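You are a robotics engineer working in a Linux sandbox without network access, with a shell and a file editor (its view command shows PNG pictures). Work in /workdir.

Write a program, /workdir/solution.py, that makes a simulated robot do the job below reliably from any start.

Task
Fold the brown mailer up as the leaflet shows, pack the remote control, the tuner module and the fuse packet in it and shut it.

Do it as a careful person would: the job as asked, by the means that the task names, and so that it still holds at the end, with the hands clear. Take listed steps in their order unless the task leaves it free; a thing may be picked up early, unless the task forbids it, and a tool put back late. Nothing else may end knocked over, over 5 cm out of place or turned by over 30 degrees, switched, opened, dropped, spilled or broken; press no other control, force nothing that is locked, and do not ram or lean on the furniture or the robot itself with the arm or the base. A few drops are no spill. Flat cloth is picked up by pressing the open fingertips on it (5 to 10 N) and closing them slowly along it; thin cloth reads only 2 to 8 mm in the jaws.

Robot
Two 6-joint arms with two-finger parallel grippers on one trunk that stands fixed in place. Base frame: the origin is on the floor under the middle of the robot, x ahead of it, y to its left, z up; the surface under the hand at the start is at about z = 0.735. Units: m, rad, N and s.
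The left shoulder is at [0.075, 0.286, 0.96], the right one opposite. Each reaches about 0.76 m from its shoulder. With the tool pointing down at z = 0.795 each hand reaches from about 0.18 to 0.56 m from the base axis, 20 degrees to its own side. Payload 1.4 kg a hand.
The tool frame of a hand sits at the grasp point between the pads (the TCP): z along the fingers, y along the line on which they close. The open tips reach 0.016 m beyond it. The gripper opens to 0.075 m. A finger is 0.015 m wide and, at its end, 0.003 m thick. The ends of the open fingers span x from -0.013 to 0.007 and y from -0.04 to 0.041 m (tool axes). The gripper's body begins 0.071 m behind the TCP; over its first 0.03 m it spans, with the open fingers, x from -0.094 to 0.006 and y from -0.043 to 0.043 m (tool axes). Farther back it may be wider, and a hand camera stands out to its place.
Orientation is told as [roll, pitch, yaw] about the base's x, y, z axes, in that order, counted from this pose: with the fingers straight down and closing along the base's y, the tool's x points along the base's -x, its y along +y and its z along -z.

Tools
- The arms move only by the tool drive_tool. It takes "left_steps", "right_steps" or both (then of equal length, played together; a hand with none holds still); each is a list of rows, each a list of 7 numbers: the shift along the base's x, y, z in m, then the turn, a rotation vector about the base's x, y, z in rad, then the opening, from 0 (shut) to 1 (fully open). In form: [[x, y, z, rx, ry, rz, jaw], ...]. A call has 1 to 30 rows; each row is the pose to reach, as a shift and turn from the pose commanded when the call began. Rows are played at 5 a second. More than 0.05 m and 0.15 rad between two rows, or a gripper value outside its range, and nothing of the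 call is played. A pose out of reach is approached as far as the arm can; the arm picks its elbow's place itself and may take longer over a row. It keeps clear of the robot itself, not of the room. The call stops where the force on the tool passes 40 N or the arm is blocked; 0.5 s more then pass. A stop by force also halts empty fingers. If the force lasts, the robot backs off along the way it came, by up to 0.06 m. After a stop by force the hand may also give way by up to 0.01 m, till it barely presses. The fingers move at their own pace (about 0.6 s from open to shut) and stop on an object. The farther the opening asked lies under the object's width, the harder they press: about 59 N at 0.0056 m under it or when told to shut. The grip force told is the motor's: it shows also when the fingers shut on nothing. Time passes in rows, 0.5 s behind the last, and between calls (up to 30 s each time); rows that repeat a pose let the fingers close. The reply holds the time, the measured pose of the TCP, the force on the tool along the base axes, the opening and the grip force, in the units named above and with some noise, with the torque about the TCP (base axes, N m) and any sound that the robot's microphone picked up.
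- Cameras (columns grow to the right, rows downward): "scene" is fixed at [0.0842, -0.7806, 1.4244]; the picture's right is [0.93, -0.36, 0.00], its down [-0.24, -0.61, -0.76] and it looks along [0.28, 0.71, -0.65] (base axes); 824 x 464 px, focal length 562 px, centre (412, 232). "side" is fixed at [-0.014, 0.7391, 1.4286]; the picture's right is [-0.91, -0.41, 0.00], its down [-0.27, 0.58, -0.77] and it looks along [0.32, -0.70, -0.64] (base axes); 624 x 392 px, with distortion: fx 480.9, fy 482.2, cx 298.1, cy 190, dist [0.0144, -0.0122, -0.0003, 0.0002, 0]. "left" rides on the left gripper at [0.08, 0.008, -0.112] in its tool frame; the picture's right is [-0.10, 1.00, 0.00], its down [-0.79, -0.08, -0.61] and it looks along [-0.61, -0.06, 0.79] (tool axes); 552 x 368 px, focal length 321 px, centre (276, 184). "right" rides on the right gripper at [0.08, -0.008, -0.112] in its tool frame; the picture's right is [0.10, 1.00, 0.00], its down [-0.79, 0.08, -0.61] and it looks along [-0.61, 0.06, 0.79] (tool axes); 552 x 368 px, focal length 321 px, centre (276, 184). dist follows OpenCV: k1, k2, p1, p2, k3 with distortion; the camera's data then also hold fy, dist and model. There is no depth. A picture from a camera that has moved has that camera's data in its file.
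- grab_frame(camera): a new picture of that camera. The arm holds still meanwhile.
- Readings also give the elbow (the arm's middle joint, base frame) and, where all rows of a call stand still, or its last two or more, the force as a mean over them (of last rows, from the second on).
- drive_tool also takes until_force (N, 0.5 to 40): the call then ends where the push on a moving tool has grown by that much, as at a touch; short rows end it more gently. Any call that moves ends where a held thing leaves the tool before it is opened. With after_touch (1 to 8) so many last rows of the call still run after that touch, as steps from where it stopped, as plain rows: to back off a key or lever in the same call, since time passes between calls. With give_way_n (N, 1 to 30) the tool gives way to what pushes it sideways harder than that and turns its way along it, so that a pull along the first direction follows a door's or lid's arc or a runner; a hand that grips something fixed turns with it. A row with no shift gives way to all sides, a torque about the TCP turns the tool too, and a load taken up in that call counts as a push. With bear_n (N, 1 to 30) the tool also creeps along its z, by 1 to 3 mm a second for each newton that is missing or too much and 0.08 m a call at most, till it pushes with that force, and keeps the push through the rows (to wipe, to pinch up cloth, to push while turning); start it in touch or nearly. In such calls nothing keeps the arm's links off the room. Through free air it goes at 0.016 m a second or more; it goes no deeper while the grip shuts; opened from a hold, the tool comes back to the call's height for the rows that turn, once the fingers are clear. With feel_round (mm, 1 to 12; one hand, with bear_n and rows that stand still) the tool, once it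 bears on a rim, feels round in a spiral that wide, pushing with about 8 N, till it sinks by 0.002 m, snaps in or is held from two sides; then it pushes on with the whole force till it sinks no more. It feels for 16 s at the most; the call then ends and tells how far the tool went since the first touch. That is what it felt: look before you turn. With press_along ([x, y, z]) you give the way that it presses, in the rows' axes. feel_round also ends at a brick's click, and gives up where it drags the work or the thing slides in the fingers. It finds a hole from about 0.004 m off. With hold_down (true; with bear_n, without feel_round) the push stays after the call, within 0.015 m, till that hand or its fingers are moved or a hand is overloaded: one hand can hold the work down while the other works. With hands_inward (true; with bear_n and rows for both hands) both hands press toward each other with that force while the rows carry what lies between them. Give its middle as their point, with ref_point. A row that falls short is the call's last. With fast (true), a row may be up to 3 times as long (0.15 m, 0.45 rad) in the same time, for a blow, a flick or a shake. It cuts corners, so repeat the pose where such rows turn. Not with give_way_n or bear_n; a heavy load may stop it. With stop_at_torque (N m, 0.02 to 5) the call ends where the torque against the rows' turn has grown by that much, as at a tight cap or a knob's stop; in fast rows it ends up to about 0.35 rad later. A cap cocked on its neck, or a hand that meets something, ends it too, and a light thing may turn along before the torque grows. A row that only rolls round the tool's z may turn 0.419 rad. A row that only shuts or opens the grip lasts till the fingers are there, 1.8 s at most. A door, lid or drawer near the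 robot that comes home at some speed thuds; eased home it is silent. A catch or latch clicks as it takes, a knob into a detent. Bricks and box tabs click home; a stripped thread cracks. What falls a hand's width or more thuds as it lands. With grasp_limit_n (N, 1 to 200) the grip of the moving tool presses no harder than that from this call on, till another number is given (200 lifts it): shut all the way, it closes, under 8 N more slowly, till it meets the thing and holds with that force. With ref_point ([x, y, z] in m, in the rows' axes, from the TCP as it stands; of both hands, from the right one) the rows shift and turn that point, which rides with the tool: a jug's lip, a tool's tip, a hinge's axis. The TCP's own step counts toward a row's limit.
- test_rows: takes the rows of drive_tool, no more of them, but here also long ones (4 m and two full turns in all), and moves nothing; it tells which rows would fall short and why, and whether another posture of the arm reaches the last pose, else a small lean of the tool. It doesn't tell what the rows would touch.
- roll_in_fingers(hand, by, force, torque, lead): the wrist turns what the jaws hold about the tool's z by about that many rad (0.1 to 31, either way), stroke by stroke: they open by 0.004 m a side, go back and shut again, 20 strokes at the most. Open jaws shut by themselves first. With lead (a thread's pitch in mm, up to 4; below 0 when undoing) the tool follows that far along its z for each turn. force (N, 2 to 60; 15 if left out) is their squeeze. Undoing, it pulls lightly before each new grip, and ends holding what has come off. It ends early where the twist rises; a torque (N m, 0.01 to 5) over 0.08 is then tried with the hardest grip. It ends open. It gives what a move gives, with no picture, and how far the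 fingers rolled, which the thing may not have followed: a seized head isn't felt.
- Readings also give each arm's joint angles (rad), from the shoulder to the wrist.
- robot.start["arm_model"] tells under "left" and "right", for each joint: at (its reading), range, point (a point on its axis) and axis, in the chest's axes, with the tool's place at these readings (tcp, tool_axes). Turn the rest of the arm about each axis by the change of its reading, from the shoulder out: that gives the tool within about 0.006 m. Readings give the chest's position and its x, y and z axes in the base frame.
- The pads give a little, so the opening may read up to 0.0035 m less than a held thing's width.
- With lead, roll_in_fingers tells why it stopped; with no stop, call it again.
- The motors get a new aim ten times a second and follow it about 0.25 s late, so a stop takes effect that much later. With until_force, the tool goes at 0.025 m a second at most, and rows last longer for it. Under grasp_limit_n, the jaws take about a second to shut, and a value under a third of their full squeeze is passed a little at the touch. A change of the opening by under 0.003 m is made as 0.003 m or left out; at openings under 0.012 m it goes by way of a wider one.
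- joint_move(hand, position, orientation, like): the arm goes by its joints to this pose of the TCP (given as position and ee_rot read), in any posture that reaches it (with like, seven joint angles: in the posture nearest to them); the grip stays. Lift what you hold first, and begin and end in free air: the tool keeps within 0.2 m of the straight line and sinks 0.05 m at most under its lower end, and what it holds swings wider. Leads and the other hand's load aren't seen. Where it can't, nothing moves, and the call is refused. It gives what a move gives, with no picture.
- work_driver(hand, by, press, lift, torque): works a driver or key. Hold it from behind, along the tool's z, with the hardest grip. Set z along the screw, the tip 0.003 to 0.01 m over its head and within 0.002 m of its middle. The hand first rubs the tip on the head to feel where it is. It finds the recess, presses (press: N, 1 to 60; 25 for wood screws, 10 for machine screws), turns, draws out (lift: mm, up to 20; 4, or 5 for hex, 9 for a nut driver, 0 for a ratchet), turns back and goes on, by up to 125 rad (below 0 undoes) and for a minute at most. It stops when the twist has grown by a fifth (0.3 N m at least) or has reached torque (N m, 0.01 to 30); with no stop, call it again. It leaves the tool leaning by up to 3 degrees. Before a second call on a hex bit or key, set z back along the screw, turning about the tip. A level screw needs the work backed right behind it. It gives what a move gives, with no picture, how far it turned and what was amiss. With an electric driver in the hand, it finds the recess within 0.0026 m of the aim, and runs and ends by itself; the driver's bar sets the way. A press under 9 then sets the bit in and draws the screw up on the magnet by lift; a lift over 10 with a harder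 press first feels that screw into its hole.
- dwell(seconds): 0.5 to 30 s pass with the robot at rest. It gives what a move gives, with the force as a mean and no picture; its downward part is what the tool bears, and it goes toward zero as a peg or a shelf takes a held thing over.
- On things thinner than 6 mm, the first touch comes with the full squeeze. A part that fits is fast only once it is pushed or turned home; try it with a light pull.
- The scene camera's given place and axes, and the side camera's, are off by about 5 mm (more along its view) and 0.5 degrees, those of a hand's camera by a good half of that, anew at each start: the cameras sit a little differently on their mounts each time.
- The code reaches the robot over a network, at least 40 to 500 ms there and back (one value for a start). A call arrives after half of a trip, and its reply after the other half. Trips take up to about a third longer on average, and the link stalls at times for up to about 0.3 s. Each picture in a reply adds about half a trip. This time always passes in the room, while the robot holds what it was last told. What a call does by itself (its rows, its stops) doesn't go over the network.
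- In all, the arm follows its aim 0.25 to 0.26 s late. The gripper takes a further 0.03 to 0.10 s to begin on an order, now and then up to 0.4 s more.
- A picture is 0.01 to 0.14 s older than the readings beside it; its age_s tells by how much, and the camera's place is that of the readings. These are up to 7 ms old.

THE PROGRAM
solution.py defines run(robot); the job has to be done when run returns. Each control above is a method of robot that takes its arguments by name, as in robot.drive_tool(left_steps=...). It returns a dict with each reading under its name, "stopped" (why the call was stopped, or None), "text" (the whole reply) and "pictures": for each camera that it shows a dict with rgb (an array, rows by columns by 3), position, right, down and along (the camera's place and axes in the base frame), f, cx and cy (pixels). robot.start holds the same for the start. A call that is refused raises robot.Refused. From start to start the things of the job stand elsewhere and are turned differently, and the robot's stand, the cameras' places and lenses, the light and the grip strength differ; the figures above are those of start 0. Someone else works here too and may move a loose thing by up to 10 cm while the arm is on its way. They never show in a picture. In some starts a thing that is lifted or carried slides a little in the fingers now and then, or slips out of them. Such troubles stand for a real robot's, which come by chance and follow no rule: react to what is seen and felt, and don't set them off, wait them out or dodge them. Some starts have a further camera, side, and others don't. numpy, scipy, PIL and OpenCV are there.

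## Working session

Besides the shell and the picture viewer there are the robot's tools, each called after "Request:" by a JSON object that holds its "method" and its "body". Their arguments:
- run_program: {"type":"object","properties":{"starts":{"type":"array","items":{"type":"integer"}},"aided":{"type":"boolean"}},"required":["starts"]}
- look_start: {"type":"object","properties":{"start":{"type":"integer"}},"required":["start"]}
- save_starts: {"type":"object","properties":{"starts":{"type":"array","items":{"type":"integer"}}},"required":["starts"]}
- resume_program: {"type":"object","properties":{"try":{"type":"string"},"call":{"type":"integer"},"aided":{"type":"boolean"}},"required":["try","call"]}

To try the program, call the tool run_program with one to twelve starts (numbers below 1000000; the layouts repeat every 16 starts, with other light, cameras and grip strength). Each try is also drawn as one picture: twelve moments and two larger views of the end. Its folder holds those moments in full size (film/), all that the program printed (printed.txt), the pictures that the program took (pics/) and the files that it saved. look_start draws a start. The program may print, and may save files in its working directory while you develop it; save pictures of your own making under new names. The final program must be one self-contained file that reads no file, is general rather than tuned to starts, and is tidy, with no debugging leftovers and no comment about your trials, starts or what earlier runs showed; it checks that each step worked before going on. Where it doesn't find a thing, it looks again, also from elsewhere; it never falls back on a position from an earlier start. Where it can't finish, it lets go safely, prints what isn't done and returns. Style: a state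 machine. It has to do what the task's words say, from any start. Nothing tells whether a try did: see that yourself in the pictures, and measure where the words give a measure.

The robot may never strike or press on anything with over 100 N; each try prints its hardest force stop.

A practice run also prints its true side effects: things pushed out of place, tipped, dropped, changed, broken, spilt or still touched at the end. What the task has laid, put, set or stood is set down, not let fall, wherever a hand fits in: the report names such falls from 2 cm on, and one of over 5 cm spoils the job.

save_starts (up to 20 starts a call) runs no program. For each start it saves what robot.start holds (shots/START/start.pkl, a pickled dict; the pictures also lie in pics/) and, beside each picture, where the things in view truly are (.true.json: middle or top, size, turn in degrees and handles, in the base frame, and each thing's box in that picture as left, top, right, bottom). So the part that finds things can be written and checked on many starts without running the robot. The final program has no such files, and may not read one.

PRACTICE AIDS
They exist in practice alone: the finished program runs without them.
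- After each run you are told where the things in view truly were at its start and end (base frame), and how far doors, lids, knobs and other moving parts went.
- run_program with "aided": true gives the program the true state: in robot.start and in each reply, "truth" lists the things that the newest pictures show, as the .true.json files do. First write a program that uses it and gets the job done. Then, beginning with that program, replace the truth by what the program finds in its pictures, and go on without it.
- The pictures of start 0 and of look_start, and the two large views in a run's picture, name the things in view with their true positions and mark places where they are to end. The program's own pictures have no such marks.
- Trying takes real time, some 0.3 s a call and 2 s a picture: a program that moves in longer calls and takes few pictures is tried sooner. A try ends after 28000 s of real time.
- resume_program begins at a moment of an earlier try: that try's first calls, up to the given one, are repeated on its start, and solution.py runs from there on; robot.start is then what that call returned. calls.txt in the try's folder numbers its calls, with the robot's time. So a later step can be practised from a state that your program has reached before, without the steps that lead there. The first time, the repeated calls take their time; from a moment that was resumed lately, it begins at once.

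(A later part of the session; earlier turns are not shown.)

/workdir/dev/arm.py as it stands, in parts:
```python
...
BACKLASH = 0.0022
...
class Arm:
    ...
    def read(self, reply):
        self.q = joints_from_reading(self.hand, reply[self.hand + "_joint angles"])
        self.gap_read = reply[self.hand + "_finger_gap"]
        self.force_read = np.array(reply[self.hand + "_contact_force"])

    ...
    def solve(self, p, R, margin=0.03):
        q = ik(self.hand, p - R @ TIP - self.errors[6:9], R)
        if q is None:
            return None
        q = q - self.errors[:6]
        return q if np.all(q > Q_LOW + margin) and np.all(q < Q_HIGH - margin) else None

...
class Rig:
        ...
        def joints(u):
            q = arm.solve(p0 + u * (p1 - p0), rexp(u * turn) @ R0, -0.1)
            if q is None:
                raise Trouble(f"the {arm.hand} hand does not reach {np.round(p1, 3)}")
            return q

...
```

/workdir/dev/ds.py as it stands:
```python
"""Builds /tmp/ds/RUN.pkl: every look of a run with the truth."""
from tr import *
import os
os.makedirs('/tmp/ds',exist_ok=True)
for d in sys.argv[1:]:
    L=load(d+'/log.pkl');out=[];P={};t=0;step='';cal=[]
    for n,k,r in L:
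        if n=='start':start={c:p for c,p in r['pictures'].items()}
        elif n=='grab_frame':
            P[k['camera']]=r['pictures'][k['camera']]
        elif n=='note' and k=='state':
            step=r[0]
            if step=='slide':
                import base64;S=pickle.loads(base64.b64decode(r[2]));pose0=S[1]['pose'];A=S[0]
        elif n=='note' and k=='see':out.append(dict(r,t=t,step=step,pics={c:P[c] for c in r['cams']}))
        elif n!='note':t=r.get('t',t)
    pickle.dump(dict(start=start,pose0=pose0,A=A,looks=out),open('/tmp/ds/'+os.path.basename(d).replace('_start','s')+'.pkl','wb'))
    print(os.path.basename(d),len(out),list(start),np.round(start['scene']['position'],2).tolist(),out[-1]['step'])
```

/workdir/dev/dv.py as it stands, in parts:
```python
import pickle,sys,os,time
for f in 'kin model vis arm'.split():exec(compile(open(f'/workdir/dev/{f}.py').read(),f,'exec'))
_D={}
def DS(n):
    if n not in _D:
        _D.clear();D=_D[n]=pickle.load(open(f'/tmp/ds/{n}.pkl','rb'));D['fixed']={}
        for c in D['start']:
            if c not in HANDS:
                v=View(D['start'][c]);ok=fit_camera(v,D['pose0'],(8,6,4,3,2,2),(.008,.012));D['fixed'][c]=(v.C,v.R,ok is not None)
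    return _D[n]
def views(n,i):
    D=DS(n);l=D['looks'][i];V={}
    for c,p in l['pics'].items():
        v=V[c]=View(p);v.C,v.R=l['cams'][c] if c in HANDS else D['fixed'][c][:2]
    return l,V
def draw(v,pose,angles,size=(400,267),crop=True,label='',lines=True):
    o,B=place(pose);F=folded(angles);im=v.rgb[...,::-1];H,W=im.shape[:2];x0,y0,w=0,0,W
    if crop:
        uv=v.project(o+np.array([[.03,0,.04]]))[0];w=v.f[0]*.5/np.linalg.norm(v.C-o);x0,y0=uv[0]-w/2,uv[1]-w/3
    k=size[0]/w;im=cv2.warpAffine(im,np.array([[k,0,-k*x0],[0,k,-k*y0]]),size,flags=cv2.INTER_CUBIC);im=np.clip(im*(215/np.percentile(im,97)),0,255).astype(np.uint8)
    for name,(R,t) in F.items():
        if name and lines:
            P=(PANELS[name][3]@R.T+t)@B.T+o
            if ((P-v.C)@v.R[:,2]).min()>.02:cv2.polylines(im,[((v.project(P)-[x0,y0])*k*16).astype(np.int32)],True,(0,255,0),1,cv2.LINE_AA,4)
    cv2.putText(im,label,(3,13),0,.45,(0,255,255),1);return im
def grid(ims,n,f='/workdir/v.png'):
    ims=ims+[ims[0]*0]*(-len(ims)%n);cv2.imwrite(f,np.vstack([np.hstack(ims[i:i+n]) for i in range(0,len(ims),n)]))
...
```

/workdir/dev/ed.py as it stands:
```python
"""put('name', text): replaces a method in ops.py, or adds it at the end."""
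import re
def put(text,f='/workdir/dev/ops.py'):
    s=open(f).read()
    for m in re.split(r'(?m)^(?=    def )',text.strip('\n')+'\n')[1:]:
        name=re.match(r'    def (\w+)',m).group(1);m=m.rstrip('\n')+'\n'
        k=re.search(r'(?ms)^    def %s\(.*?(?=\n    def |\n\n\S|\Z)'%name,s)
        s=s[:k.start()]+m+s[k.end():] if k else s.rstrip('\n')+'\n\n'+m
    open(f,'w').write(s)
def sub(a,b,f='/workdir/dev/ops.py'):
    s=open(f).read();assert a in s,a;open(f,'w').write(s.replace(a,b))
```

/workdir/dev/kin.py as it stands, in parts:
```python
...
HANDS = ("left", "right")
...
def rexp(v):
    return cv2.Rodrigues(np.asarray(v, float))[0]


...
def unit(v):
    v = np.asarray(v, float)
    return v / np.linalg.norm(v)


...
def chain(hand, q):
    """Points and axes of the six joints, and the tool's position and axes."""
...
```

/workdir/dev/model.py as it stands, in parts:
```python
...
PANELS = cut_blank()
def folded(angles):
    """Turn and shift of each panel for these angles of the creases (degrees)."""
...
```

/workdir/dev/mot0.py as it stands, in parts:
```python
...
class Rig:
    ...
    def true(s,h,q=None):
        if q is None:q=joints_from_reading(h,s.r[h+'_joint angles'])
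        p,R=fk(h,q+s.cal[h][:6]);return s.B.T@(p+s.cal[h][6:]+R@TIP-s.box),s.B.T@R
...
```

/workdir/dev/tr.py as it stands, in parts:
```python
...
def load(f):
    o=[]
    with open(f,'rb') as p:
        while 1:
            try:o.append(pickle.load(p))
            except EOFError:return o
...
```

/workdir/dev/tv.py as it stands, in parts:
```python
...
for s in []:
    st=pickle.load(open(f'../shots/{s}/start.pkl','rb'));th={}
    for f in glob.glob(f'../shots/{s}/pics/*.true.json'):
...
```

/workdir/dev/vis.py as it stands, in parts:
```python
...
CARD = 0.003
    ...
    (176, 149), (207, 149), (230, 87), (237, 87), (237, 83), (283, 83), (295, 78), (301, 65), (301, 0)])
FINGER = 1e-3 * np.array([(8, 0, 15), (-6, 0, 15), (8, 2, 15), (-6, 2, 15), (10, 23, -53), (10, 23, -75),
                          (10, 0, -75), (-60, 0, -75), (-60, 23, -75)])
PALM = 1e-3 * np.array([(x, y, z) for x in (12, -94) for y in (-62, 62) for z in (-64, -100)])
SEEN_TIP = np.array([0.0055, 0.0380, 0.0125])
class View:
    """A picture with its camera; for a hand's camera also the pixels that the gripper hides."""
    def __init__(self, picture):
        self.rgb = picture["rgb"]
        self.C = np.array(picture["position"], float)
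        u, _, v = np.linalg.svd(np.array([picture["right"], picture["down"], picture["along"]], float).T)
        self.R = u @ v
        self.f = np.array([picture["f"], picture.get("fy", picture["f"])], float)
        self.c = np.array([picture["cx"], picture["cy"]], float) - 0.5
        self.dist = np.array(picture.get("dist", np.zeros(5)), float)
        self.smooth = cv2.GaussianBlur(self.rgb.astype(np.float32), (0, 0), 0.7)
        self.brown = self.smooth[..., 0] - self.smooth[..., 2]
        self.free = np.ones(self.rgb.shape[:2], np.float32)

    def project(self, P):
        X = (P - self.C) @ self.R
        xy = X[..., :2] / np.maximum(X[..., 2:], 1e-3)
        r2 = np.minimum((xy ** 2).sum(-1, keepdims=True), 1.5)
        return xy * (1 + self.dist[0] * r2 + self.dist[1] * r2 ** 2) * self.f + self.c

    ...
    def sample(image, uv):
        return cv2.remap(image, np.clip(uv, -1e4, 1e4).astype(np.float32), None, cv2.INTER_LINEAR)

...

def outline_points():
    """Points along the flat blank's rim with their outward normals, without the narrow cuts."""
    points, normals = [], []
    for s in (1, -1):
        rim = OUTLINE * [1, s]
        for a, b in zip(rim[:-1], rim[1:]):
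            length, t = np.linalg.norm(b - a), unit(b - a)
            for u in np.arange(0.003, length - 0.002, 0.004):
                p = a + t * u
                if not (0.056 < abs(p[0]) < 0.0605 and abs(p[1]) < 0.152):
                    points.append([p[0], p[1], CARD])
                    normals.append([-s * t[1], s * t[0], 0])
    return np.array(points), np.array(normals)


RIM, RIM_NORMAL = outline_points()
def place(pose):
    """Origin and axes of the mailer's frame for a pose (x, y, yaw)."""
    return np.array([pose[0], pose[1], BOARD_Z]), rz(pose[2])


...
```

View /workdir/v2.png

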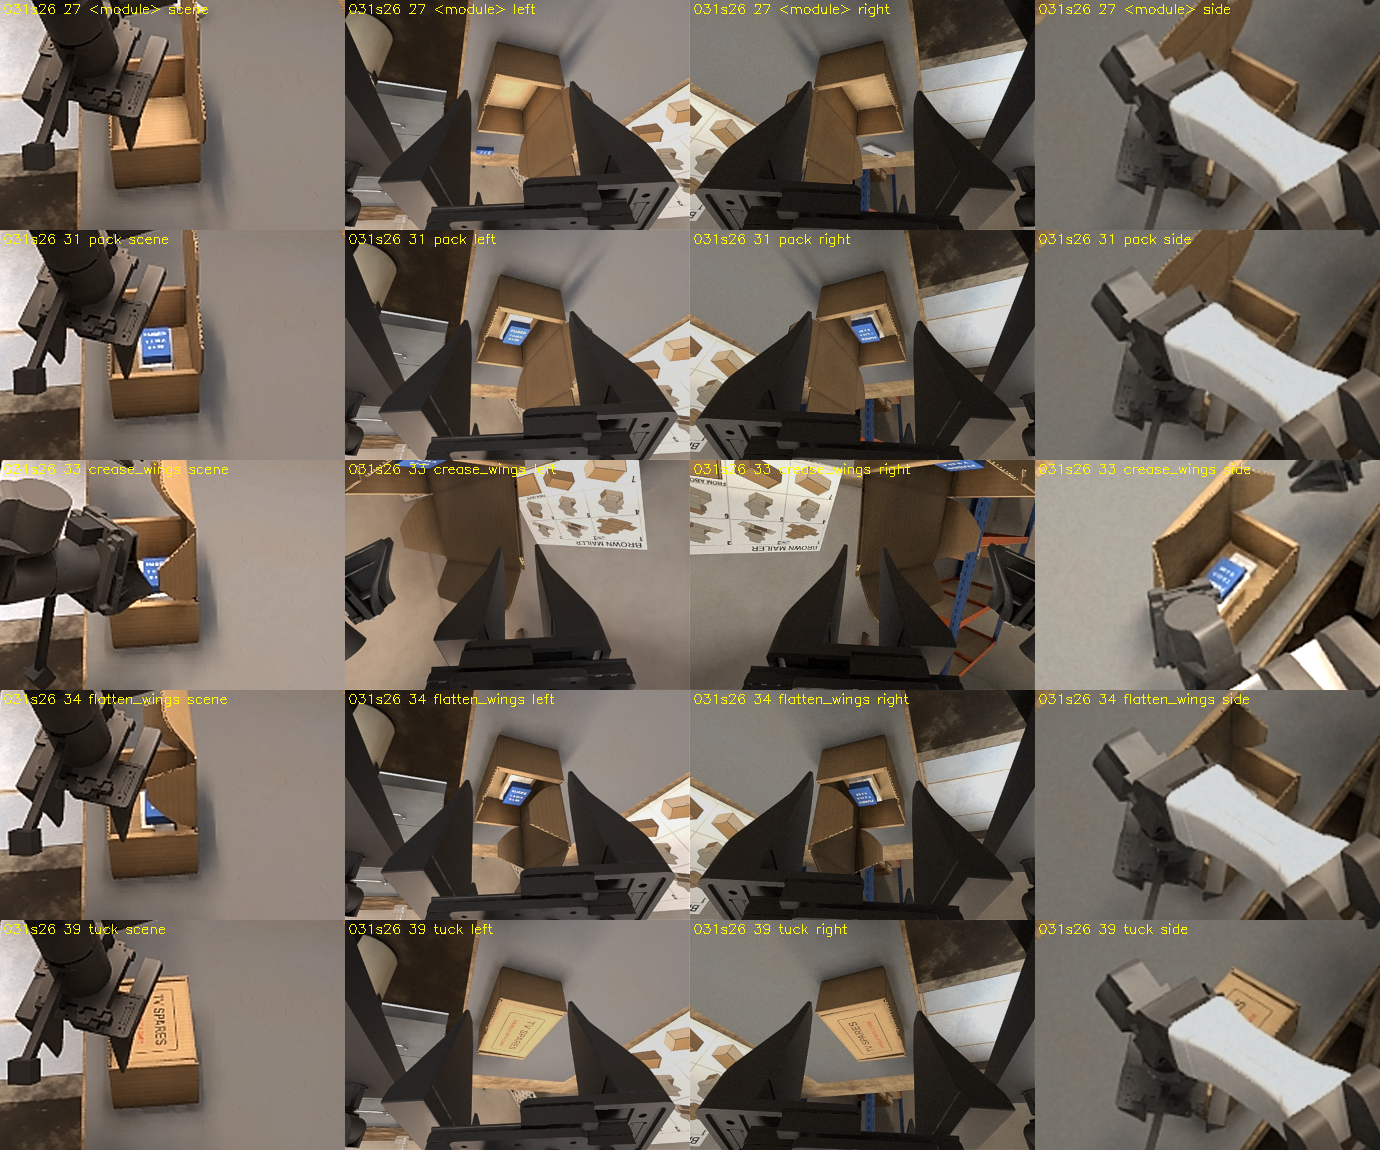

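```bash
cd /workdir/dev
python3 - <<'EOF'
from tr import *
import glob
for d in sorted(glob.glob('../runs/0[123]*')):
    try:L=load(d+'/log.pkl')
    except Exception as e:continue
    last={};t=0
    for n,k,r in L:
        if n=='note':continue
        t=r.get('t',t)
        for x in r.get('truth',[]):
            if x['name'] in('brown mailer','remote control','tuner module','fuse packet'):
                c=np.array(x['centre'][:2])
                if x['name'] in last and np.linalg.norm(c-last[x['name']][0])>(.012 if x['name'][0]!='b' or t<24 else .06) and t<400:print(d[8:],'%.0f'%t,x['name'],(c-last[x['name']][0])*1e3,round(x['yaw']-last[x['name']][1]))
                last[x['name']]=(c,x['yaw'])
EOF
python3 - <<'EOF'
from dv import *
import glob
for f in sorted(glob.glob('/tmp/ds/*')):
    n=f[8:-4];D=DS(n);o,B=place(D['pose0']);out=[]
    l,V=views(n,0);o,B=place(l['pose'])
    for c,v in V.items():
        t=np.log((v.smooth[...,0]+8)/(v.smooth[...,2]+8));r=[]
        for s in(1,-1):
            uv=v.project((RIM+s*.012*RIM_NORMAL)@B.T+o)[None];b=v.sample(v.smooth[...,1],uv)[0];x=v.sample(t,uv)[0][b>60];r.append('%.2f'%np.median(x))
        out.append(c[:2]+':'+'/'.join(r))
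    print(n,[x[2] for x in D['fixed'].values()],*out)
EOF
```

```text
010_start12 70 tuner module [15.  2.] -4
012_start11 219 brown mailer [ 7. 72.] 1
012_start8 204 brown mailer [  7. -81.] 1
012_start9 22 brown mailer [-23.   1.] 0
012_start9 194 brown mailer [-18. 111.] -5
013_start10 25 brown mailer [-70.   0.] 0
022_start8 330 brown mailer [-94. -91.] 15
027_start8 356 remote control [ -15. -380.] -18
027_start8 360 remote control [18.  4.] -1
027_start8 377 tuner module [-175.  286.] -357
027_start8 380 tuner module [17. -3.] -1
027_start8 398 fuse packet [10. 42.] 109
030_start1 377 remote control [  8. -36.] 8
030_start10 24 brown mailer [-72.  -1.] -1
030_start15 22 brown mailer [-34.   0.] -1
031_start16 386 remote control [ -27. -404.] -67
031_start16 391 remote control [23.  3.] 0
031_start18 23 brown mailer [-31.   1.] -1
031_start22 21 brown mailer [48. -3.] -1
031_start22 37 tuner module [-29. -43.] -3
031_start26 27 brown mailer [-69.   0.] 0
031_start30 362 remote control [  23. -366.] -84
031_start30 367 remote control [19. -1.] 1
031_start30 387 tuner module [-186.  296.] 143
031_start30 392 tuner module [16.  0.] 0
030s0 [True, True] sc:0.19/0.64 le:0.16/0.61 ri:0.12/0.57 si:0.10/0.55
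030s1 [True, True] sc:0.18/0.63 le:0.12/0.58 ri:0.11/0.56 si:0.02/0.47
030s10 [True, True] sc:0.09/0.55 le:0.03/0.49 ri:0.05/0.51 si:0.10/0.51
030s15 [True, True] sc:0.07/0.50 le:0.01/0.46 ri:0.01/0.45 si:0.13/0.44
030s3 [True, True] sc:0.04/0.47 le:-0.01/0.47 ri:0.03/0.22 si:0.10/0.54
030s6 [True, True] sc:0.07/0.51 le:0.07/0.50 ri:0.04/0.48 si:0.06/0.46
031s16 [True, True] sc:0.11/0.55 le:0.07/0.51 ri:0.10/0.55 si:0.06/0.50
031s17 [True, True] sc:0.07/0.53 le:0.11/0.56 ri:0.16/0.61 si:0.13/0.58
031s18 [True, True] sc:0.12/0.56 le:0.08/0.53 ri:0.14/0.59 si:0.11/0.56
031s19 [True, True] sc:-0.00/0.44 le:0.02/0.49 ri:0.06/0.18 si:-0.01/0.42
031s22 [True, True] sc:-0.02/0.44 le:0.08/0.53 ri:0.08/0.53 si:0.09/0.51
031s26 [True, True] sc:0.15/0.57 le:0.10/0.50 ri:0.08/0.50 si:0.12/0.50
031s30 [True, True] sc:0.05/0.48 le:0.03/0.17 ri:0.06/0.47 si:0.03/0.46
031s31 [True, True] sc:0.12/0.56 le:0.08/0.54 ri:0.04/0.49 si:0.14/0.57
```

```bash
cd /workdir/dev; python3 - <<'EOF'
from ed import *
sub('''        self.free = np.ones(self.rgb.shape[:2], np.float32)
''','''        self.log = np.log(self.smooth + 10)
        self.tint = self.log[..., 0] - self.log[..., 2]
        self.free = np.ones(self.rgb.shape[:2], np.float32)
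''','vis.py')
put('''
    def hide(self, points, margin=1):
        if ((points - self.C) @ self.R[:, 2]).max() > 0.03:
            hull = cv2.convexHull(np.clip(self.project(points), -5e3, 5e3).round().astype(np.int32))
            cv2.fillConvexPoly(self.free, hull, 0)
            cv2.polylines(self.free, [hull], True, 0, 2 * margin)

    def hide_gripper(self, p, R, gap, margin):
        for s in (1, -1):
            for part in FINGER:
                self.hide(((part + [0, gap / 2, 0]) * [1, s, 1]) @ R.T + p, margin)
        self.hide(PALM @ R.T + p, margin)

    def hide_arm(self, joints, axes, p, R):
        for a, b, radius in ((joints[1], joints[2], 0.06), (joints[2], joints[3], 0.06), (joints[3], joints[4], 0.05),
                             (joints[4], joints[4] + 0.07 * axes[4], 0.042), (joints[4], joints[4] + 0.06 * R[:, 2], 0.042),
                             (p + R @ [-0.02, 0, -0.125], p + R @ [0.08, 0, -0.125], 0.014),
                             (p + R @ [0.08, 0, -0.12], p + R @ [0.09, 0, -0.128], 0.027)):
            self.hide(np.vstack([a + radius * BALL, b + radius * BALL]))
''','vis.py')
sub('''FINGER = 1e-3 * np.array([(8, 0, 15), (-6, 0, 15), (8, 2, 15), (-6, 2, 15), (10, 23, -53), (10, 23, -75),
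                          (10, 0, -75), (-60, 0, -75), (-60, 23, -75)])
''','''FINGER_CUTS = 1e-3 * np.array([[(x, y, z) for x in (9, back) for y in (-1, thick)] for z, back, thick in
                               ((15, -6, 2), (-15, -19, 8), (-53, -45, 23), (-75, -70, 24))])
FINGER = np.concatenate([FINGER_CUTS[:-1], FINGER_CUTS[1:]], axis=1)
BALL = np.array([unit(np.subtract(d, 1)) for d in np.ndindex(3, 3, 3) if d != (1, 1, 1)])
''','vis.py')
EOF
cat > fit.py <<'EOF'


# ---------------------------------------------------------------- pictures of the mailer as it is folded
NAMES = list(PANELS)
FIGURES = ["x", "y", "yaw"] + NAMES[1:]
MAP_CORNER = np.array([-0.135, -0.255])
BOARD = np.array([(-0.1, -0.33, 0), (0.24, -0.33, 0), (0.24, 0.33, 0), (-0.1, 0.33, 0)])


def map_blank():
    """The flat blank as a picture of panel numbers, one pixel to a millimetre; 255 where there is no card."""
    image = np.full((510, 445), 255, np.uint8)
    for i, name in enumerate(NAMES):
        cv2.fillPoly(image, [((PANELS[name][3][:, :2] - MAP_CORNER) * 1000).round().astype(np.int32)], i)
    return image


BLANK_MAP = map_blank()


def panel_at(points):
    cell = np.clip((points[..., :2] - MAP_CORNER) * 1000 + 0.5, 0, [444, 509]).astype(int)
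    return BLANK_MAP[cell[..., 1], cell[..., 0]]


def panel_rims():
    """Points along the rim of each panel: the panel, the point, its outward normal and the panel next to it."""
    rows = []
    for i, name in enumerate(NAMES):
        outline = PANELS[name][3]
        for a, b in zip(outline, np.roll(outline, -1, 0)):
            n, normal = int(np.linalg.norm(b - a) / 0.005), np.cross(unit(b - a), [0, 0, 1])
            for p in np.linspace(a, b, 2 * n + 1)[1::2]:
                rows.append((i, p, -normal if panel_at(p + 0.002 * normal) == i else normal))
    panel, points, normals = map(np.array, zip(*rows))
    return panel, points, normals, panel_at(points + 0.004 * normals)


def carriers(name):
    return [name] + carriers(PANELS[name][0]) if name else []


EDGE_PANEL, EDGE, EDGE_NORMAL, EDGE_NEXT = panel_rims()
CARRIED = np.array([[hinge in carriers(name) for hinge in NAMES] for name in NAMES])


class Shape:
    """The mailer in the robot's frame, for values of its FIGURES (mm and degrees)."""

    def __init__(self, figures):
        origin, B = place([figures[0] / 1000, figures[1] / 1000, np.radians(figures[2])])
        frames = folded(dict(zip(FIGURES, figures)))
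        self.R = B @ np.array([frames[name][0] for name in NAMES])
        self.t = np.array([frames[name][1] for name in NAMES]) @ B.T + origin
        self.outlines = [PANELS[name][3] @ R.T + t for name, R, t in zip(NAMES, self.R, self.t)]
        self.points, self.normals = self.carry(EDGE_PANEL, EDGE), self.R[EDGE_PANEL, :, 2]
        self.outward = self.carry(EDGE_PANEL, EDGE + EDGE_NORMAL) - self.points
        self.tangents = np.cross(self.normals, self.outward)
        beside = np.where(EDGE_NEXT == 255, EDGE_PANEL, EDGE_NEXT)
        self.stands_out = ((EDGE_NEXT == 255) | ((self.R[beside, :, 2] * self.normals).sum(1) < 0.6)
                           | (np.linalg.norm(self.carry(beside, EDGE) - self.points, axis=1) > 0.03))

    def carry(self, panels, points):
        return np.einsum("nij,nj->ni", self.R[panels], points) + self.t[panels]

    def hidden(self, points, eye):
        """Which of the points have a panel between them and the eye."""
        eye = (eye - self.t)[:, None] @ self.R - [0, 0, CARD / 2]
        points = (points - self.t[:, None]) @ self.R - [0, 0, CARD / 2]
        panel, point = np.nonzero(points[..., 2] * np.sign(eye[..., 2]) < -0.0007)
        a, b = eye[panel, 0], points[panel, point]
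        met = panel_at(a + (b - a) * a[:, 2:] / (a - b)[:, 2:]) == panel
        return np.bincount(point[met], minlength=points.shape[1]) > 0

    def rims(self, view):
        """The rim points that a view shows: their numbers, places, pixels, outward normals and lengths in pixels."""
        sight = view.C - self.points
        facing = (sight * self.normals).sum(1) / np.linalg.norm(sight, axis=1)
        points = self.points + self.normals * np.sign(facing)[:, None] * CARD / 2
        uv = view.project(points)
        index = np.nonzero(self.stands_out & (np.abs(facing) > 0.06) & (sight @ view.R[:, 2] < -0.06)
                           & (view.sample(view.free, uv[None])[0] > 0.99))[0]
        index = index[~self.hidden(points[index], view.C)]
        points, uv = points[index], uv[index]
        normals = (view.project(points + 0.005 * self.tangents[index]) - uv)[:, ::-1] * [1, -1]
        lengths = np.linalg.norm(normals, axis=1) + 1e-9
        return index, points, uv, normals * (-np.sign(facing[index]) / lengths)[:, None], np.minimum(lengths, 6)

    def levers(self, index, points, ways):
        """How far these rim points go along their ways when each figure grows by one."""
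        hinges = self.carry(slice(None), np.array([PANELS[name][1] for name in NAMES]))
        axes = np.einsum("nij,nj->ni", self.R, [(0, 0, 1)] + [PANELS[name][2] for name in NAMES[1:]])
        turns = (np.cross(axes, points[:, None] - hinges) * ways[:, None]).sum(2) * CARRIED[EDGE_PANEL[index]]
        return np.hstack([ways[:, :2] / 1000, np.radians(turns)])


class Evidence:
    """What a view tells about the mailer: where it shows card, and where edges of each direction."""

    def __init__(self, view, shape):
        self.view, self.moved = view, np.zeros(6)
        self.card = np.clip((view.tint - view.grey - 0.12) / 0.2, 0, 1)
        board = np.zeros(self.card.shape, np.float32)
        corners = cv2.convexHull(np.clip(view.project(BOARD + shape.t[0]), -5e3, 5e3).astype(np.int32))
        cv2.fillConvexPoly(board, corners, 1)
        lit = np.clip(view.smooth[..., 1] / 30 - 0.7, 0, 1)
        gain = (self.card * (0.3 + 0.7 * board) - 1.5 * (1 - self.card) * lit) * view.free
        self.gain = cv2.resize(gain, None, fx=0.25, fy=0.25, interpolation=cv2.INTER_AREA)
        soft = cv2.GaussianBlur(np.dstack([view.log[..., 1], 1.5 * view.tint]), (0, 0), 0.9)
        gx, gy = (cv2.Sobel(soft, -1, *d, scale=0.125)[::2, ::2] for d in ((1, 0), (0, 1)))
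        slopes = np.array([np.hypot(*(gx * np.cos(a) + gy * np.sin(a)).transpose(2, 0, 1))
                           for a in np.arange(8, dtype=np.float32) * np.pi / 8])
        edges = np.clip((slopes - np.roll(slopes, 4, 0) - 0.012) / 0.035, 0, 1)
        self.edges = np.array([cv2.GaussianBlur(cv2.dilate(e, np.ones((2, 2))), (0, 0), 0.8) for e in edges])

    def score(self, shape):
        cover = np.zeros(self.gain.shape, np.uint8)
        for outline in shape.outlines:
            corners = np.clip(self.view.project(outline), -5e3, 5e3) * 4 - 6
            cv2.fillPoly(cover, [corners.astype(np.int32)], 1, shift=4)
        _, _, uv, normals, lengths = shape.rims(self.view)
        direction = np.round(np.arctan2(normals[:, 1], normals[:, 0]) * 8 / np.pi).astype(int) % 8
        column, row = (uv / 2).astype(int).T
        return 1.2 * self.gain[cover > 0].sum() + lengths @ (self.edges[direction, row, column] - 0.35)

    def misses(self, shape, reach):
        """How far the picture's edges lie from the rims, with weights, and how figures and camera move the rims."""
        view = self.view
        index, points, uv, normals, lengths = shape.rims(view)
        if len(index) < 3:
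            return index[:0], np.zeros(0), np.zeros(0), np.zeros(0), np.zeros((0, len(FIGURES) + 6))
        s = np.arange(-reach - 2, reach + 2.01, 0.25)
        line = uv[:, None] + normals[:, None] * s[:, None]
        beside = normals[:, None, ::-1] * [1, -1] * lengths[:, None, None] / 3
        colour = sum(view.sample(view.log, line + k * beside) for k in (-1, 0, 1)) / 3
        slope = 4 * gaussian_filter1d(colour, 2.5, axis=1, order=1)
        slope = np.hypot(slope[..., 1], 1.5 * (slope[..., 0] - slope[..., 2]))
        free = cv2.erode((view.sample(view.free, line) > 0.99).astype(np.uint8), np.ones((1, 9), np.uint8))
        peak = (slope >= np.roll(slope, 1, 1)) & (slope >= np.roll(slope, -1, 1)) & (np.abs(s) <= reach)
        edge = np.clip((slope - 0.02) / 0.05, 0, 1) * peak * free * view.sample(self.card, line - 2.5 * normals[:, None])
        k = (edge * np.exp(-0.7 * (np.cumsum(edge, 1) - edge) - (s / reach) ** 2)).argmax(1)
        ways = np.array([((view.project(points + 1e-5 * e) - uv) * normals).sum(1) * 1e5 for e in np.eye(3)]).T
        levers = np.hstack([shape.levers(index, points, ways), -ways, np.cross(ways, points - view.C)])
        return index, s[k], edge[np.arange(len(k)), k], lengths, levers


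class Fit:
    """The figures of the mailer that fit some views best, given what is expected of each and how loosely."""

    def __init__(self, views, expected, spread):
        self.expected, self.spread, self.figures = expected, spread, expected.copy()
        shape = Shape(expected)
        self.evidence = [Evidence(view, shape) for view in views]
        loose = [i for i in range(3, len(FIGURES)) if spread[i] > 5]
        for i in [0, 1, 2] + loose + [0, 1, 2]:
            self.scan(i)
        self.refine((7, 5, 3))
        for i in loose:
            self.scan(i, 12)
        self.refine((4, 3, 2.5, 2.5))

    def score(self, figures):
        shape = Shape(figures)
        return (sum(evidence.score(shape) for evidence in self.evidence)
                - 8 * np.log1p(((figures - self.expected) / self.spread) ** 2).sum())

    def scan(self, i, loyalty=3):
        """Tries all likely values of one figure."""
        n = int(min(3 * self.spread[i], 150) / 3)
        values = self.figures[i] + 3 * np.arange(-n, n + 1)
        values = values[(i < 3) | (values == self.figures[i]) | ((values > -12) & (values < 150))]
        tries = np.tile(self.figures, (len(values), 1))
        tries[:, i] = values
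        self.figures = tries[np.argmax([self.score(f) + loyalty * (f[i] == self.figures[i]) for f in tries])]

    def refine(self, reaches):
        """Draws the rims onto the edges nearby, letting each camera give a little."""
        n = len(FIGURES)
        for reach in reaches:
            shape, parts = Shape(self.figures), []
            for j, evidence in enumerate(self.evidence):
                *part, levers = evidence.misses(shape, reach)
                J = np.zeros((len(levers), n + 6 * len(self.evidence)))
                J[:, :n], J[:, n + 6 * j:n + 6 * j + 6] = levers[:, :n], levers[:, n:]
                parts.append((*part, J))
            index, miss, found, lengths, J = map(np.concatenate, zip(*parts))
            off = np.concatenate([self.figures - self.expected] + [e.moved for e in self.evidence])
            prior = np.concatenate([self.spread] + [np.repeat(e.view.loose, 3) for e in self.evidence]) ** -2.0
            step, scale = np.zeros(len(off)), reach / 3
            for width in (3, 2, 1, 1):
                weight = found * lengths / (1 + ((miss - J @ step) / (width * scale)) ** 2) / (25 * scale ** 2)
                info = J.T @ (J * weight[:, None]) + np.diag(prior)
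                step = np.linalg.solve(info, J.T @ (weight * miss) - prior * off)
            self.figures = self.figures + step[:n]
            for evidence, shift in zip(self.evidence, step[n:].reshape(-1, 6)):
                view, evidence.moved = evidence.view, evidence.moved + shift
                view.C, view.R = view.C + shift[:3], rexp(shift[3:]) @ view.R
        met = lengths * (found > 0.2) * (np.abs(miss - J @ step) < 1.5)
        self.quality = met.sum() / (lengths.sum() + 50)
        self.support = dict(zip(NAMES, np.bincount(EDGE_PANEL[index], met, len(NAMES))
                                / (np.bincount(EDGE_PANEL[index], lengths, len(NAMES)) + 10)))
        self.doubt = np.sqrt(np.diag(np.linalg.inv(info))[:n])
EOF
python3 - <<'EOF'
from ed import *
sub("'kin model vis arm'","'kin model vis fit arm'",'dv.py')
sub('''    return l,V
''','''        v.grey=D['grey'][c];v.loose=(.0015,.006) if c in HANDS else (.001,.001)
        for h,(q,hd,e,gap) in l['arms'].items():
            J,A,p,R=chain(h,q-BACKLASH*hd+e[:6]);v.hide_gripper(p+e[6:9],R,gap,6 if c==h else 3)
            if c!=h:v.hide_arm(J+e[6:9],A,p+e[6:9],R)
    return l,V
''','dv.py')
sub('''    return _D[n]''','''        D['grey']={};l=next((l for l in D['looks'] if l['tag']=='<module>'),D['looks'][0]);o,B=place(l['pose'])
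        for c,p in l['pics'].items():
            v=View(p);v.C,v.R=l['cams'][c];uv=v.project((RIM+.012*RIM_NORMAL)@B.T+o)[None];D['grey'][c]=np.median(v.sample(v.tint,uv)[v.sample(v.smooth[...,1],uv)>60])
    return _D[n]''','dv.py')
sub("im=v.rgb[...,::-1];","im=v.rgb[...,::-1].copy();im[...,0]=np.where(v.free>0,im[...,0],im[...,0]//2+60*lines);",'dv.py')
EOF
cat > ev.py <<'EOF'
"""ev.py RUN[:i,j] ...: fits the looks of a dataset and prints the errors."""
from dv import *
def short(k):return ''.join(w[0] for w in k.split()) if ' ' in k else k
rng=np.random.default_rng(0);ims=[]
def fig(l):return np.array([l['pose'][0]*1e3,l['pose'][1]*1e3,np.degrees(l['pose'][2])]+[l['angles'][k] for k in FIGURES[3:]])
for a in sys.argv[1:]:
    n,_,I=a.partition(':');D=DS(n);E=[];T=[];Q=[]
    for i in map(int,I.split(',')) if I else range(len(D['looks'])):
        l=D['looks'][i];rng=np.random.default_rng(i)
        if not I and l['tag'] in('span','roll_side','clasp','run'):continue
        l,V=views(n,i);true=fig(l);prev=fig(D['looks'][i-1]) if i else true*(np.arange(19)<3)
        V={c:v for c,v in V.items() if c[:2] in os.environ.get('CAMS','sc le ri si')}
        ch=np.abs(true-prev)>6;ch[:3]=0;spread=np.where(ch,18,3.);spread[:3]=6,6,2
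        exp=np.where(ch,true+rng.uniform(-20,20,19),prev);exp[:3]=true[:3]+rng.uniform(-1,1,3)*[8,8,2]
        t=time.process_time();f=Fit(list(V.values()),exp,spread);T.append(time.process_time()-t);e=f.figures-true;E.append(e);Q.append(f.quality)
        bad=[k for k in range(19) if abs(e[k])>(3,3,1,4)[min(k,3)] and (k<3 or FIGURES[k] in l['fresh'])]
        if bad or I:print(n,i,l['tag'][:9],'q%.2f'%f.quality,*['%s=%.0f%+.0f~%.1f'%(short(FIGURES[k]),true[k],e[k],f.doubt[k]) for k in bad])
        if I:ims+=[draw(v,[*f.figures[:2]/1e3,np.radians(f.figures[2])],dict(zip(FIGURES,f.figures)),(345,230) if len(V)>2 else (690,460),c not in HANDS,f'{n} {i} {c}') for c,v in V.items()]
    E=np.array(E);print(n,'pose mean',E[:,:3].mean(0).round(1),'sd',E[:,:3].std(0).round(1),'ang',np.median(np.abs(E[:,3:])).round(1),'q',np.percentile(Q,(0,50)).round(2),'t%.1f'%np.mean(T))
if ims:grid(ims,len(V))
EOF
OMP_NUM_THREADS=1 python3 ev.py 031s26
```

```text
Traceback (most recent call last):
  File "/workdir/dev/ev.py", line 11, in <module>
    l,V=views(n,i);true=fig(l);prev=fig(D['looks'][i-1]) if i else true*(np.arange(19)<3)
        ~~~~~^^^^^
  File "/workdir/dev/dv.py", line 21, in views
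    if c!=h:v.hide_arm(J+e[6:9],A,p+e[6:9],R)
            ^^^^^^^^^^
AttributeError: 'View' object has no attribute 'hide_arm'
```

```bash
cd /workdir/dev; python3 - <<'EOF'
s=open('vis.py').read();i=s.index('\n    def hide_arm');m=s[i:];s=s[:i]
s=s.replace('\n\ndef outline_points',m+'\n\ndef outline_points');open('vis.py','w').write(s)
EOF
OMP_NUM_THREADS=1 python3 ev.py 031s26
```

```text
031s26 3 pry_side q0.84 rt=5-5~2.8 ri=23+5~3.0
031s26 7 pry_side q0.85 lt=5-4~2.8
031s26 9 front_wal q0.84 y=-37-4~1.0
031s26 10 front_wal q0.75 y=-37-3~1.1
031s26 12 front_ear q0.85 lfe=-1-4~1.6
031s26 15 front_ear q0.83 lfe=95+5~4.7
031s26 17 raise_bac q0.86 rbe=69-12~0.8
031s26 18 raise_bac q0.86 rbe=87+5~6.1
031s26 22 lift_side q0.72 front=88+4~1.5
031s26 24 <module> q0.80 rt=91+10~9.4 ri=89-6~9.5
031s26 27 <module> q0.75 lt=90-20~4.9 li=89+28~5.1
031s26 32 crease_fl q0.71 flap=35+20~3.6
031s26 35 tuck q0.52 x=400-6~1.1 yaw=-2-4~0.2 flap=124+10~0.6
031s26 37 tuck q0.59 lid=68+21~0.5
031s26 pose mean [-0.1 -0.6  0. ] sd [1.4 1.  0.7] ang 0.6 q [0.52 0.83] t0.5
```

```bash
cd /workdir/dev; cat > all.sh <<'EOF'
ls /tmp/ds | grep -E "${1:-.}" | sed 's/.pkl//' | OMP_NUM_THREADS=1 xargs -P2 -I{} sh -c "python3 ${2:-ev.py} {} > /tmp/ev_{}.txt 2>&1"
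for f in $(ls /tmp/ds | grep -E "${1:-.}" | sed 's/.pkl//'); do cat /tmp/ev_$f.txt; done
EOF
python3 - <<'EOF'
from ed import *
sub("bad=[k for k in range(19) if abs(e[k])>(3,3,1,4)[min(k,3)]","e[[11,17]]=0;e[[12,18]]+=(f.figures-true)[[11,17]];bad=[k for k in range(19) if abs(e[k])>max((3.5,3.5,1.2,4.5)[min(k,3)],1.5*f.doubt[k])",'ev.py')
EOF
sh all.sh
```

```text
030s0 pose mean [-1.3 -0.5  0.1] sd [0.8 1.3 0.2] ang 0.5 q [0.66 0.85] t0.4
030s1 19 front_ear q0.89 lfe=29+5~0.5
030s1 pose mean [-0.3 -0.1  0.1] sd [0.8 0.9 0.3] ang 0.4 q [0.77 0.86] t0.4
030s10 17 raise_bac q0.81 lbe=69+5~0.8
030s10 18 raise_bac q0.67 back=86+13~1.5 rbe=87+19~7.8
030s10 24 <module> q0.49 y=-16-5~1.3
030s10 pose mean [-0.1 -0.2  0.1] sd [0.8 1.5 0.4] ang 0.4 q [0.49 0.83] t0.5
030s15 pose mean [1.  1.6 0.7] sd [0. 0. 0.] ang 0.5 q [0.96 0.96] t0.3
030s3 9 front_wal q0.77 front=22-5~1.1
030s3 10 front_wal q0.76 front=29-8~1.1
030s3 16 front_ear q0.87 rfe=94+5~3.0
030s3 18 raise_bac q0.86 rbe=70-10~2.1
030s3 31 <module> q0.76 li=90+9~5.2
030s3 pose mean [-1.   0.2  0. ] sd [0.8 1.1 0.3] ang 0.4 q [0.71 0.83] t0.5
030s6 11 <module> q0.82 front=86-6~1.3
030s6 pose mean [-0.9  0.3  0. ] sd [0.8 1.1 0.2] ang 0.5 q [0.75 0.83] t0.5
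031s16 22 lift_side q0.71 lo=1-5~1.0
031s16 27 <module> q0.78 li=88+9~4.9
031s16 32 crease_wi q0.70 rw=52+38~1.7
031s16 pose mean [-1. -0. -0.] sd [0.9 1.1 0.3] ang 0.5 q [0.7  0.87] t0.5
031s17 pose mean [-0.4  0.2 -0.1] sd [0.5 0.9 0.1] ang 0.3 q [0.83 0.87] t0.4
031s18 11 front_wal q0.80 front=28-6~1.1
031s18 19 raise_bac q0.83 lbe=68-14~3.0 rbe=70-13~1.0
031s18 pose mean [-0.2  0.3  0.3] sd [1.2 0.8 0.3] ang 0.5 q [0.73 0.85] t0.4
031s19 10 front_wal q0.71 front=19-6~1.2
031s19 11 front_wal q0.72 y=106+4~1.1
031s19 14 front_ear q0.91 lfe=94-5~1.6
031s19 17 front_ear q0.86 rfe=89+23~5.8
031s19 19 raise_bac q0.78 back=18-16~0.8
031s19 20 raise_bac q0.41 back=19-12~1.2
031s19 21 raise_bac q0.75 lbe=94+27~6.7
031s19 pose mean [-1.1  0.   0. ] sd [0.9 1.3 0.2] ang 0.4 q [0.41 0.8 ] t0.4
031s22 pose mean [-1.5  0.6  0.1] sd [0.8 0.7 0.2] ang 0.4 q [0.8  0.82] t0.3
031s26 9 front_wal q0.84 y=-37-4~1.0
031s26 17 raise_bac q0.86 rbe=69-12~0.8
031s26 27 <module> q0.75 li=89+8~5.1
031s26 32 crease_fl q0.71 flap=35+20~3.6
031s26 35 tuck q0.52 x=400-6~1.1 yaw=-2-4~0.2 flap=124+10~0.6
031s26 37 tuck q0.59 lid=68+21~0.5
031s26 pose mean [-0.1 -0.6  0. ] sd [1.4 1.  0.7] ang 0.5 q [0.52 0.83] t0.5
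031s30 38 tuck q0.66 front=91-5~0.4
031s30 pose mean [-0.4  0.2 -0.1] sd [0.7 0.9 0.3] ang 0.4 q [0.62 0.82] t0.6
031s31 18 raise_bac q0.82 lbe=69-9~1.1 rbe=69+5~0.8
031s31 pose mean [0.6 0.5 0.6] sd [0.6 0.7 0.4] ang 0.4 q [0.78 0.85] t0.5
```

```bash
cd /workdir/dev; CAMS="le ri" python3 ev.py 030s3:10 031s26:32 031s16:32
```

```text
030s3 10 front_wal q0.47 front=29-11~1.4
030s3 pose mean [-0.3  3.3  0.7] sd [0. 0. 0.] ang 0.0 q [0.47 0.47] t0.2
031s26 32 crease_fl q0.69
031s26 pose mean [ 0.7 -0.2  0.3] sd [0. 0. 0.] ang 0.9 q [0.69 0.69] t0.6
031s16 32 crease_wi q0.60 lw=51+37~1.9 rw=52+39~1.7
031s16 pose mean [0.1 0.9 0. ] sd [0. 0. 0.] ang 0.5 q [0.6 0.6] t0.5
```

View /workdir/v.png

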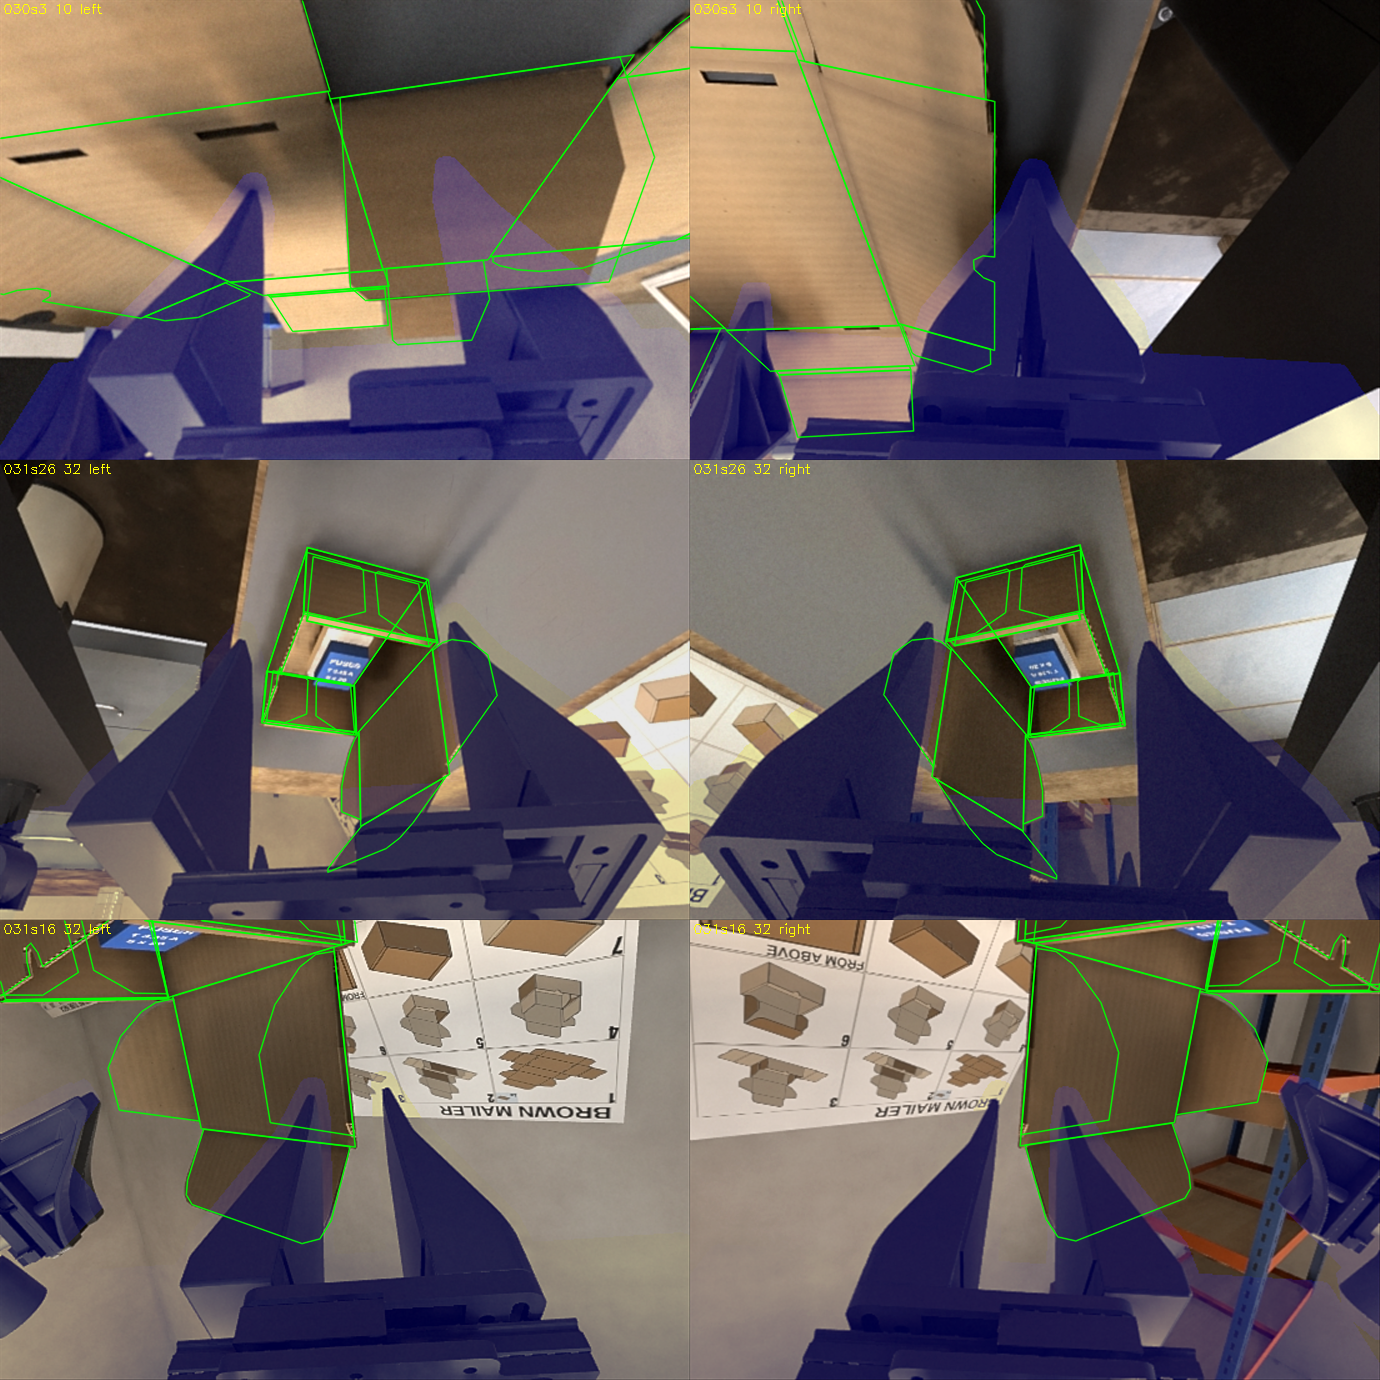

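```bash
cd /workdir/dev; ls ../shots/3 ../shots/3/pics; python3 - <<'EOF'
from dv import *
import json,glob
ims=[]
for s in range(16):
    S=pickle.load(open(f'../shots/{s}/start.pkl','rb'));v=View(S['pictures']['scene'])
    gx,gy=np.meshgrid(np.arange(.8,.12,-.003),np.arange(.69,-.69,-.003),indexing='ij')
    im=v.sample(v.rgb,v.project(np.stack([gx,gy,gx*0+.755],-1)))[...,::-1].copy();cv2.putText(im,str(s),(3,13),0,.45,(0,255,255),1);ims.append(im)
    T=json.load(open(glob.glob(f'../shots/{s}/pics/*scene*.true.json')[0]));T=T if isinstance(T,list) else T['things']
    if s==0:print([t for t in T if 'mailer' not in t['name']])
    print(s,*['%s(%.0f,%.0f,%.0f)%.0f'%(t['name'][:6],*(np.array(t['centre'])*1e3),t['yaw']) for t in T if 'mailer ' not in t['name'] and 'centre' in t])
grid(ims[:15],3)
EOF
```

```text
../shots/3:
pics
start.pkl

../shots/3/pics:
000_left.json
000_left.png
000_left.true.json
000_right.json
000_right.png
000_right.true.json
000_scene.json
000_scene.png
000_scene.true.json
000_side.json
000_side.png
000_side.true.json
[{'name': 'remote control', 'centre': [0.418, 0.393, 0.754], 'size': [0.042, 0.146, 0.016], 'yaw': 67.0, 'tilt': 0, 'foot_top_z': [0.746, 0.762], 'box': [333, 102, 395, 116]}, {'name': 'tuner module', 'centre': [0.506, -0.393, 0.754], 'size': [0.046, 0.092, 0.016], 'yaw': 96.0, 'tilt': 0, 'foot_top_z': [0.746, 0.762], 'box': [553, 319, 619, 368]}, {'name': 'fuse packet', 'centre': [0.272, -0.408, 0.754], 'size': [0.04, 0.062, 0.016], 'yaw': -114.0, 'tilt': 0, 'foot_top_z': [0.746, 0.762], 'box': [417, 387, 465, 422]}, {'name': 'black work board', 'centre': [0.397, -0.02, 0.74], 'size': [0.86, 0.47, 0.011], 'yaw': -90.0, 'tilt': 0, 'foot_top_z': [0.735, 0.746], 'box': [274, 101, 677, 464]}]
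0 brown (317,-20,747)-90 remote(418,393,754)67 tuner (506,-393,754)96 fuse p(272,-408,754)-114 black (397,-20,740)-90
1 brown (409,-105,747)-90 remote(395,272,754)8 tuner (574,-333,754)-23 fuse p(409,-456,754)109 black (489,-105,740)-90
2 brown (410,-87,747)-89 remote(469,340,754)-163 tuner (599,-318,754)122 fuse p(389,-507,754)56 black (490,-86,740)-89
3 brown (362,100,747)-90 remote(403,491,754)94 tuner (561,-256,754)95 fuse p(282,-236,754)47
4 brown (317,-20,747)-90 remote(407,367,754)-4 tuner (477,-262,754)171 fuse p(402,-429,754)85
5 brown (417,-20,747)-90 remote(424,367,754)-68 tuner (599,-338,754)10 fuse p(553,-439,754)62 black (497,-20,740)-90
6 brown (310,-45,747)-91 remote(323,356,754)-44 tuner (469,-282,754)-169 fuse p(266,-371,754)-103 black (390,-46,740)-91
7 brown (412,-28,747)-90 remote(399,334,754)65 tuner (544,-389,754)32 fuse p(380,-353,754)-96 black (492,-27,740)-90
8 brown (360,5,747)-90 remote(419,387,754)-159 tuner (575,-282,754)179 fuse p(358,-346,754)-142
9 brown (417,-20,747)-90 remote(446,368,754)-163 tuner (620,-247,754)-112 fuse p(543,-434,754)12 black (497,-20,740)-90
10 brown (461,-34,747)-90 remote(477,343,754)27 tuner (625,-382,754)97 fuse p(419,-420,754)-88 black (541,-34,740)-90
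11 brown (361,-5,747)-89 remote(348,371,754)121 tuner (524,-369,754)142 fuse p(392,-407,754)145
12 brown (367,-20,747)-90 remote(410,402,754)123 tuner (517,-240,754)100 fuse p(377,-439,754)-29 black (447,-20,740)-90
13 brown (361,-2,747)-91 remote(435,416,754)-142 tuner (471,-368,754)106 fuse p(304,-357,754)150
14 brown (367,-70,747)-90 remote(370,340,754)83 tuner (579,-333,754)-142 fuse p(450,-409,754)-147
15 brown (412,40,747)-89 remote(466,417,754)109 tuner (615,-301,754)-157 fuse p(444,-306,754)-99 black (492,41,740)-89
```

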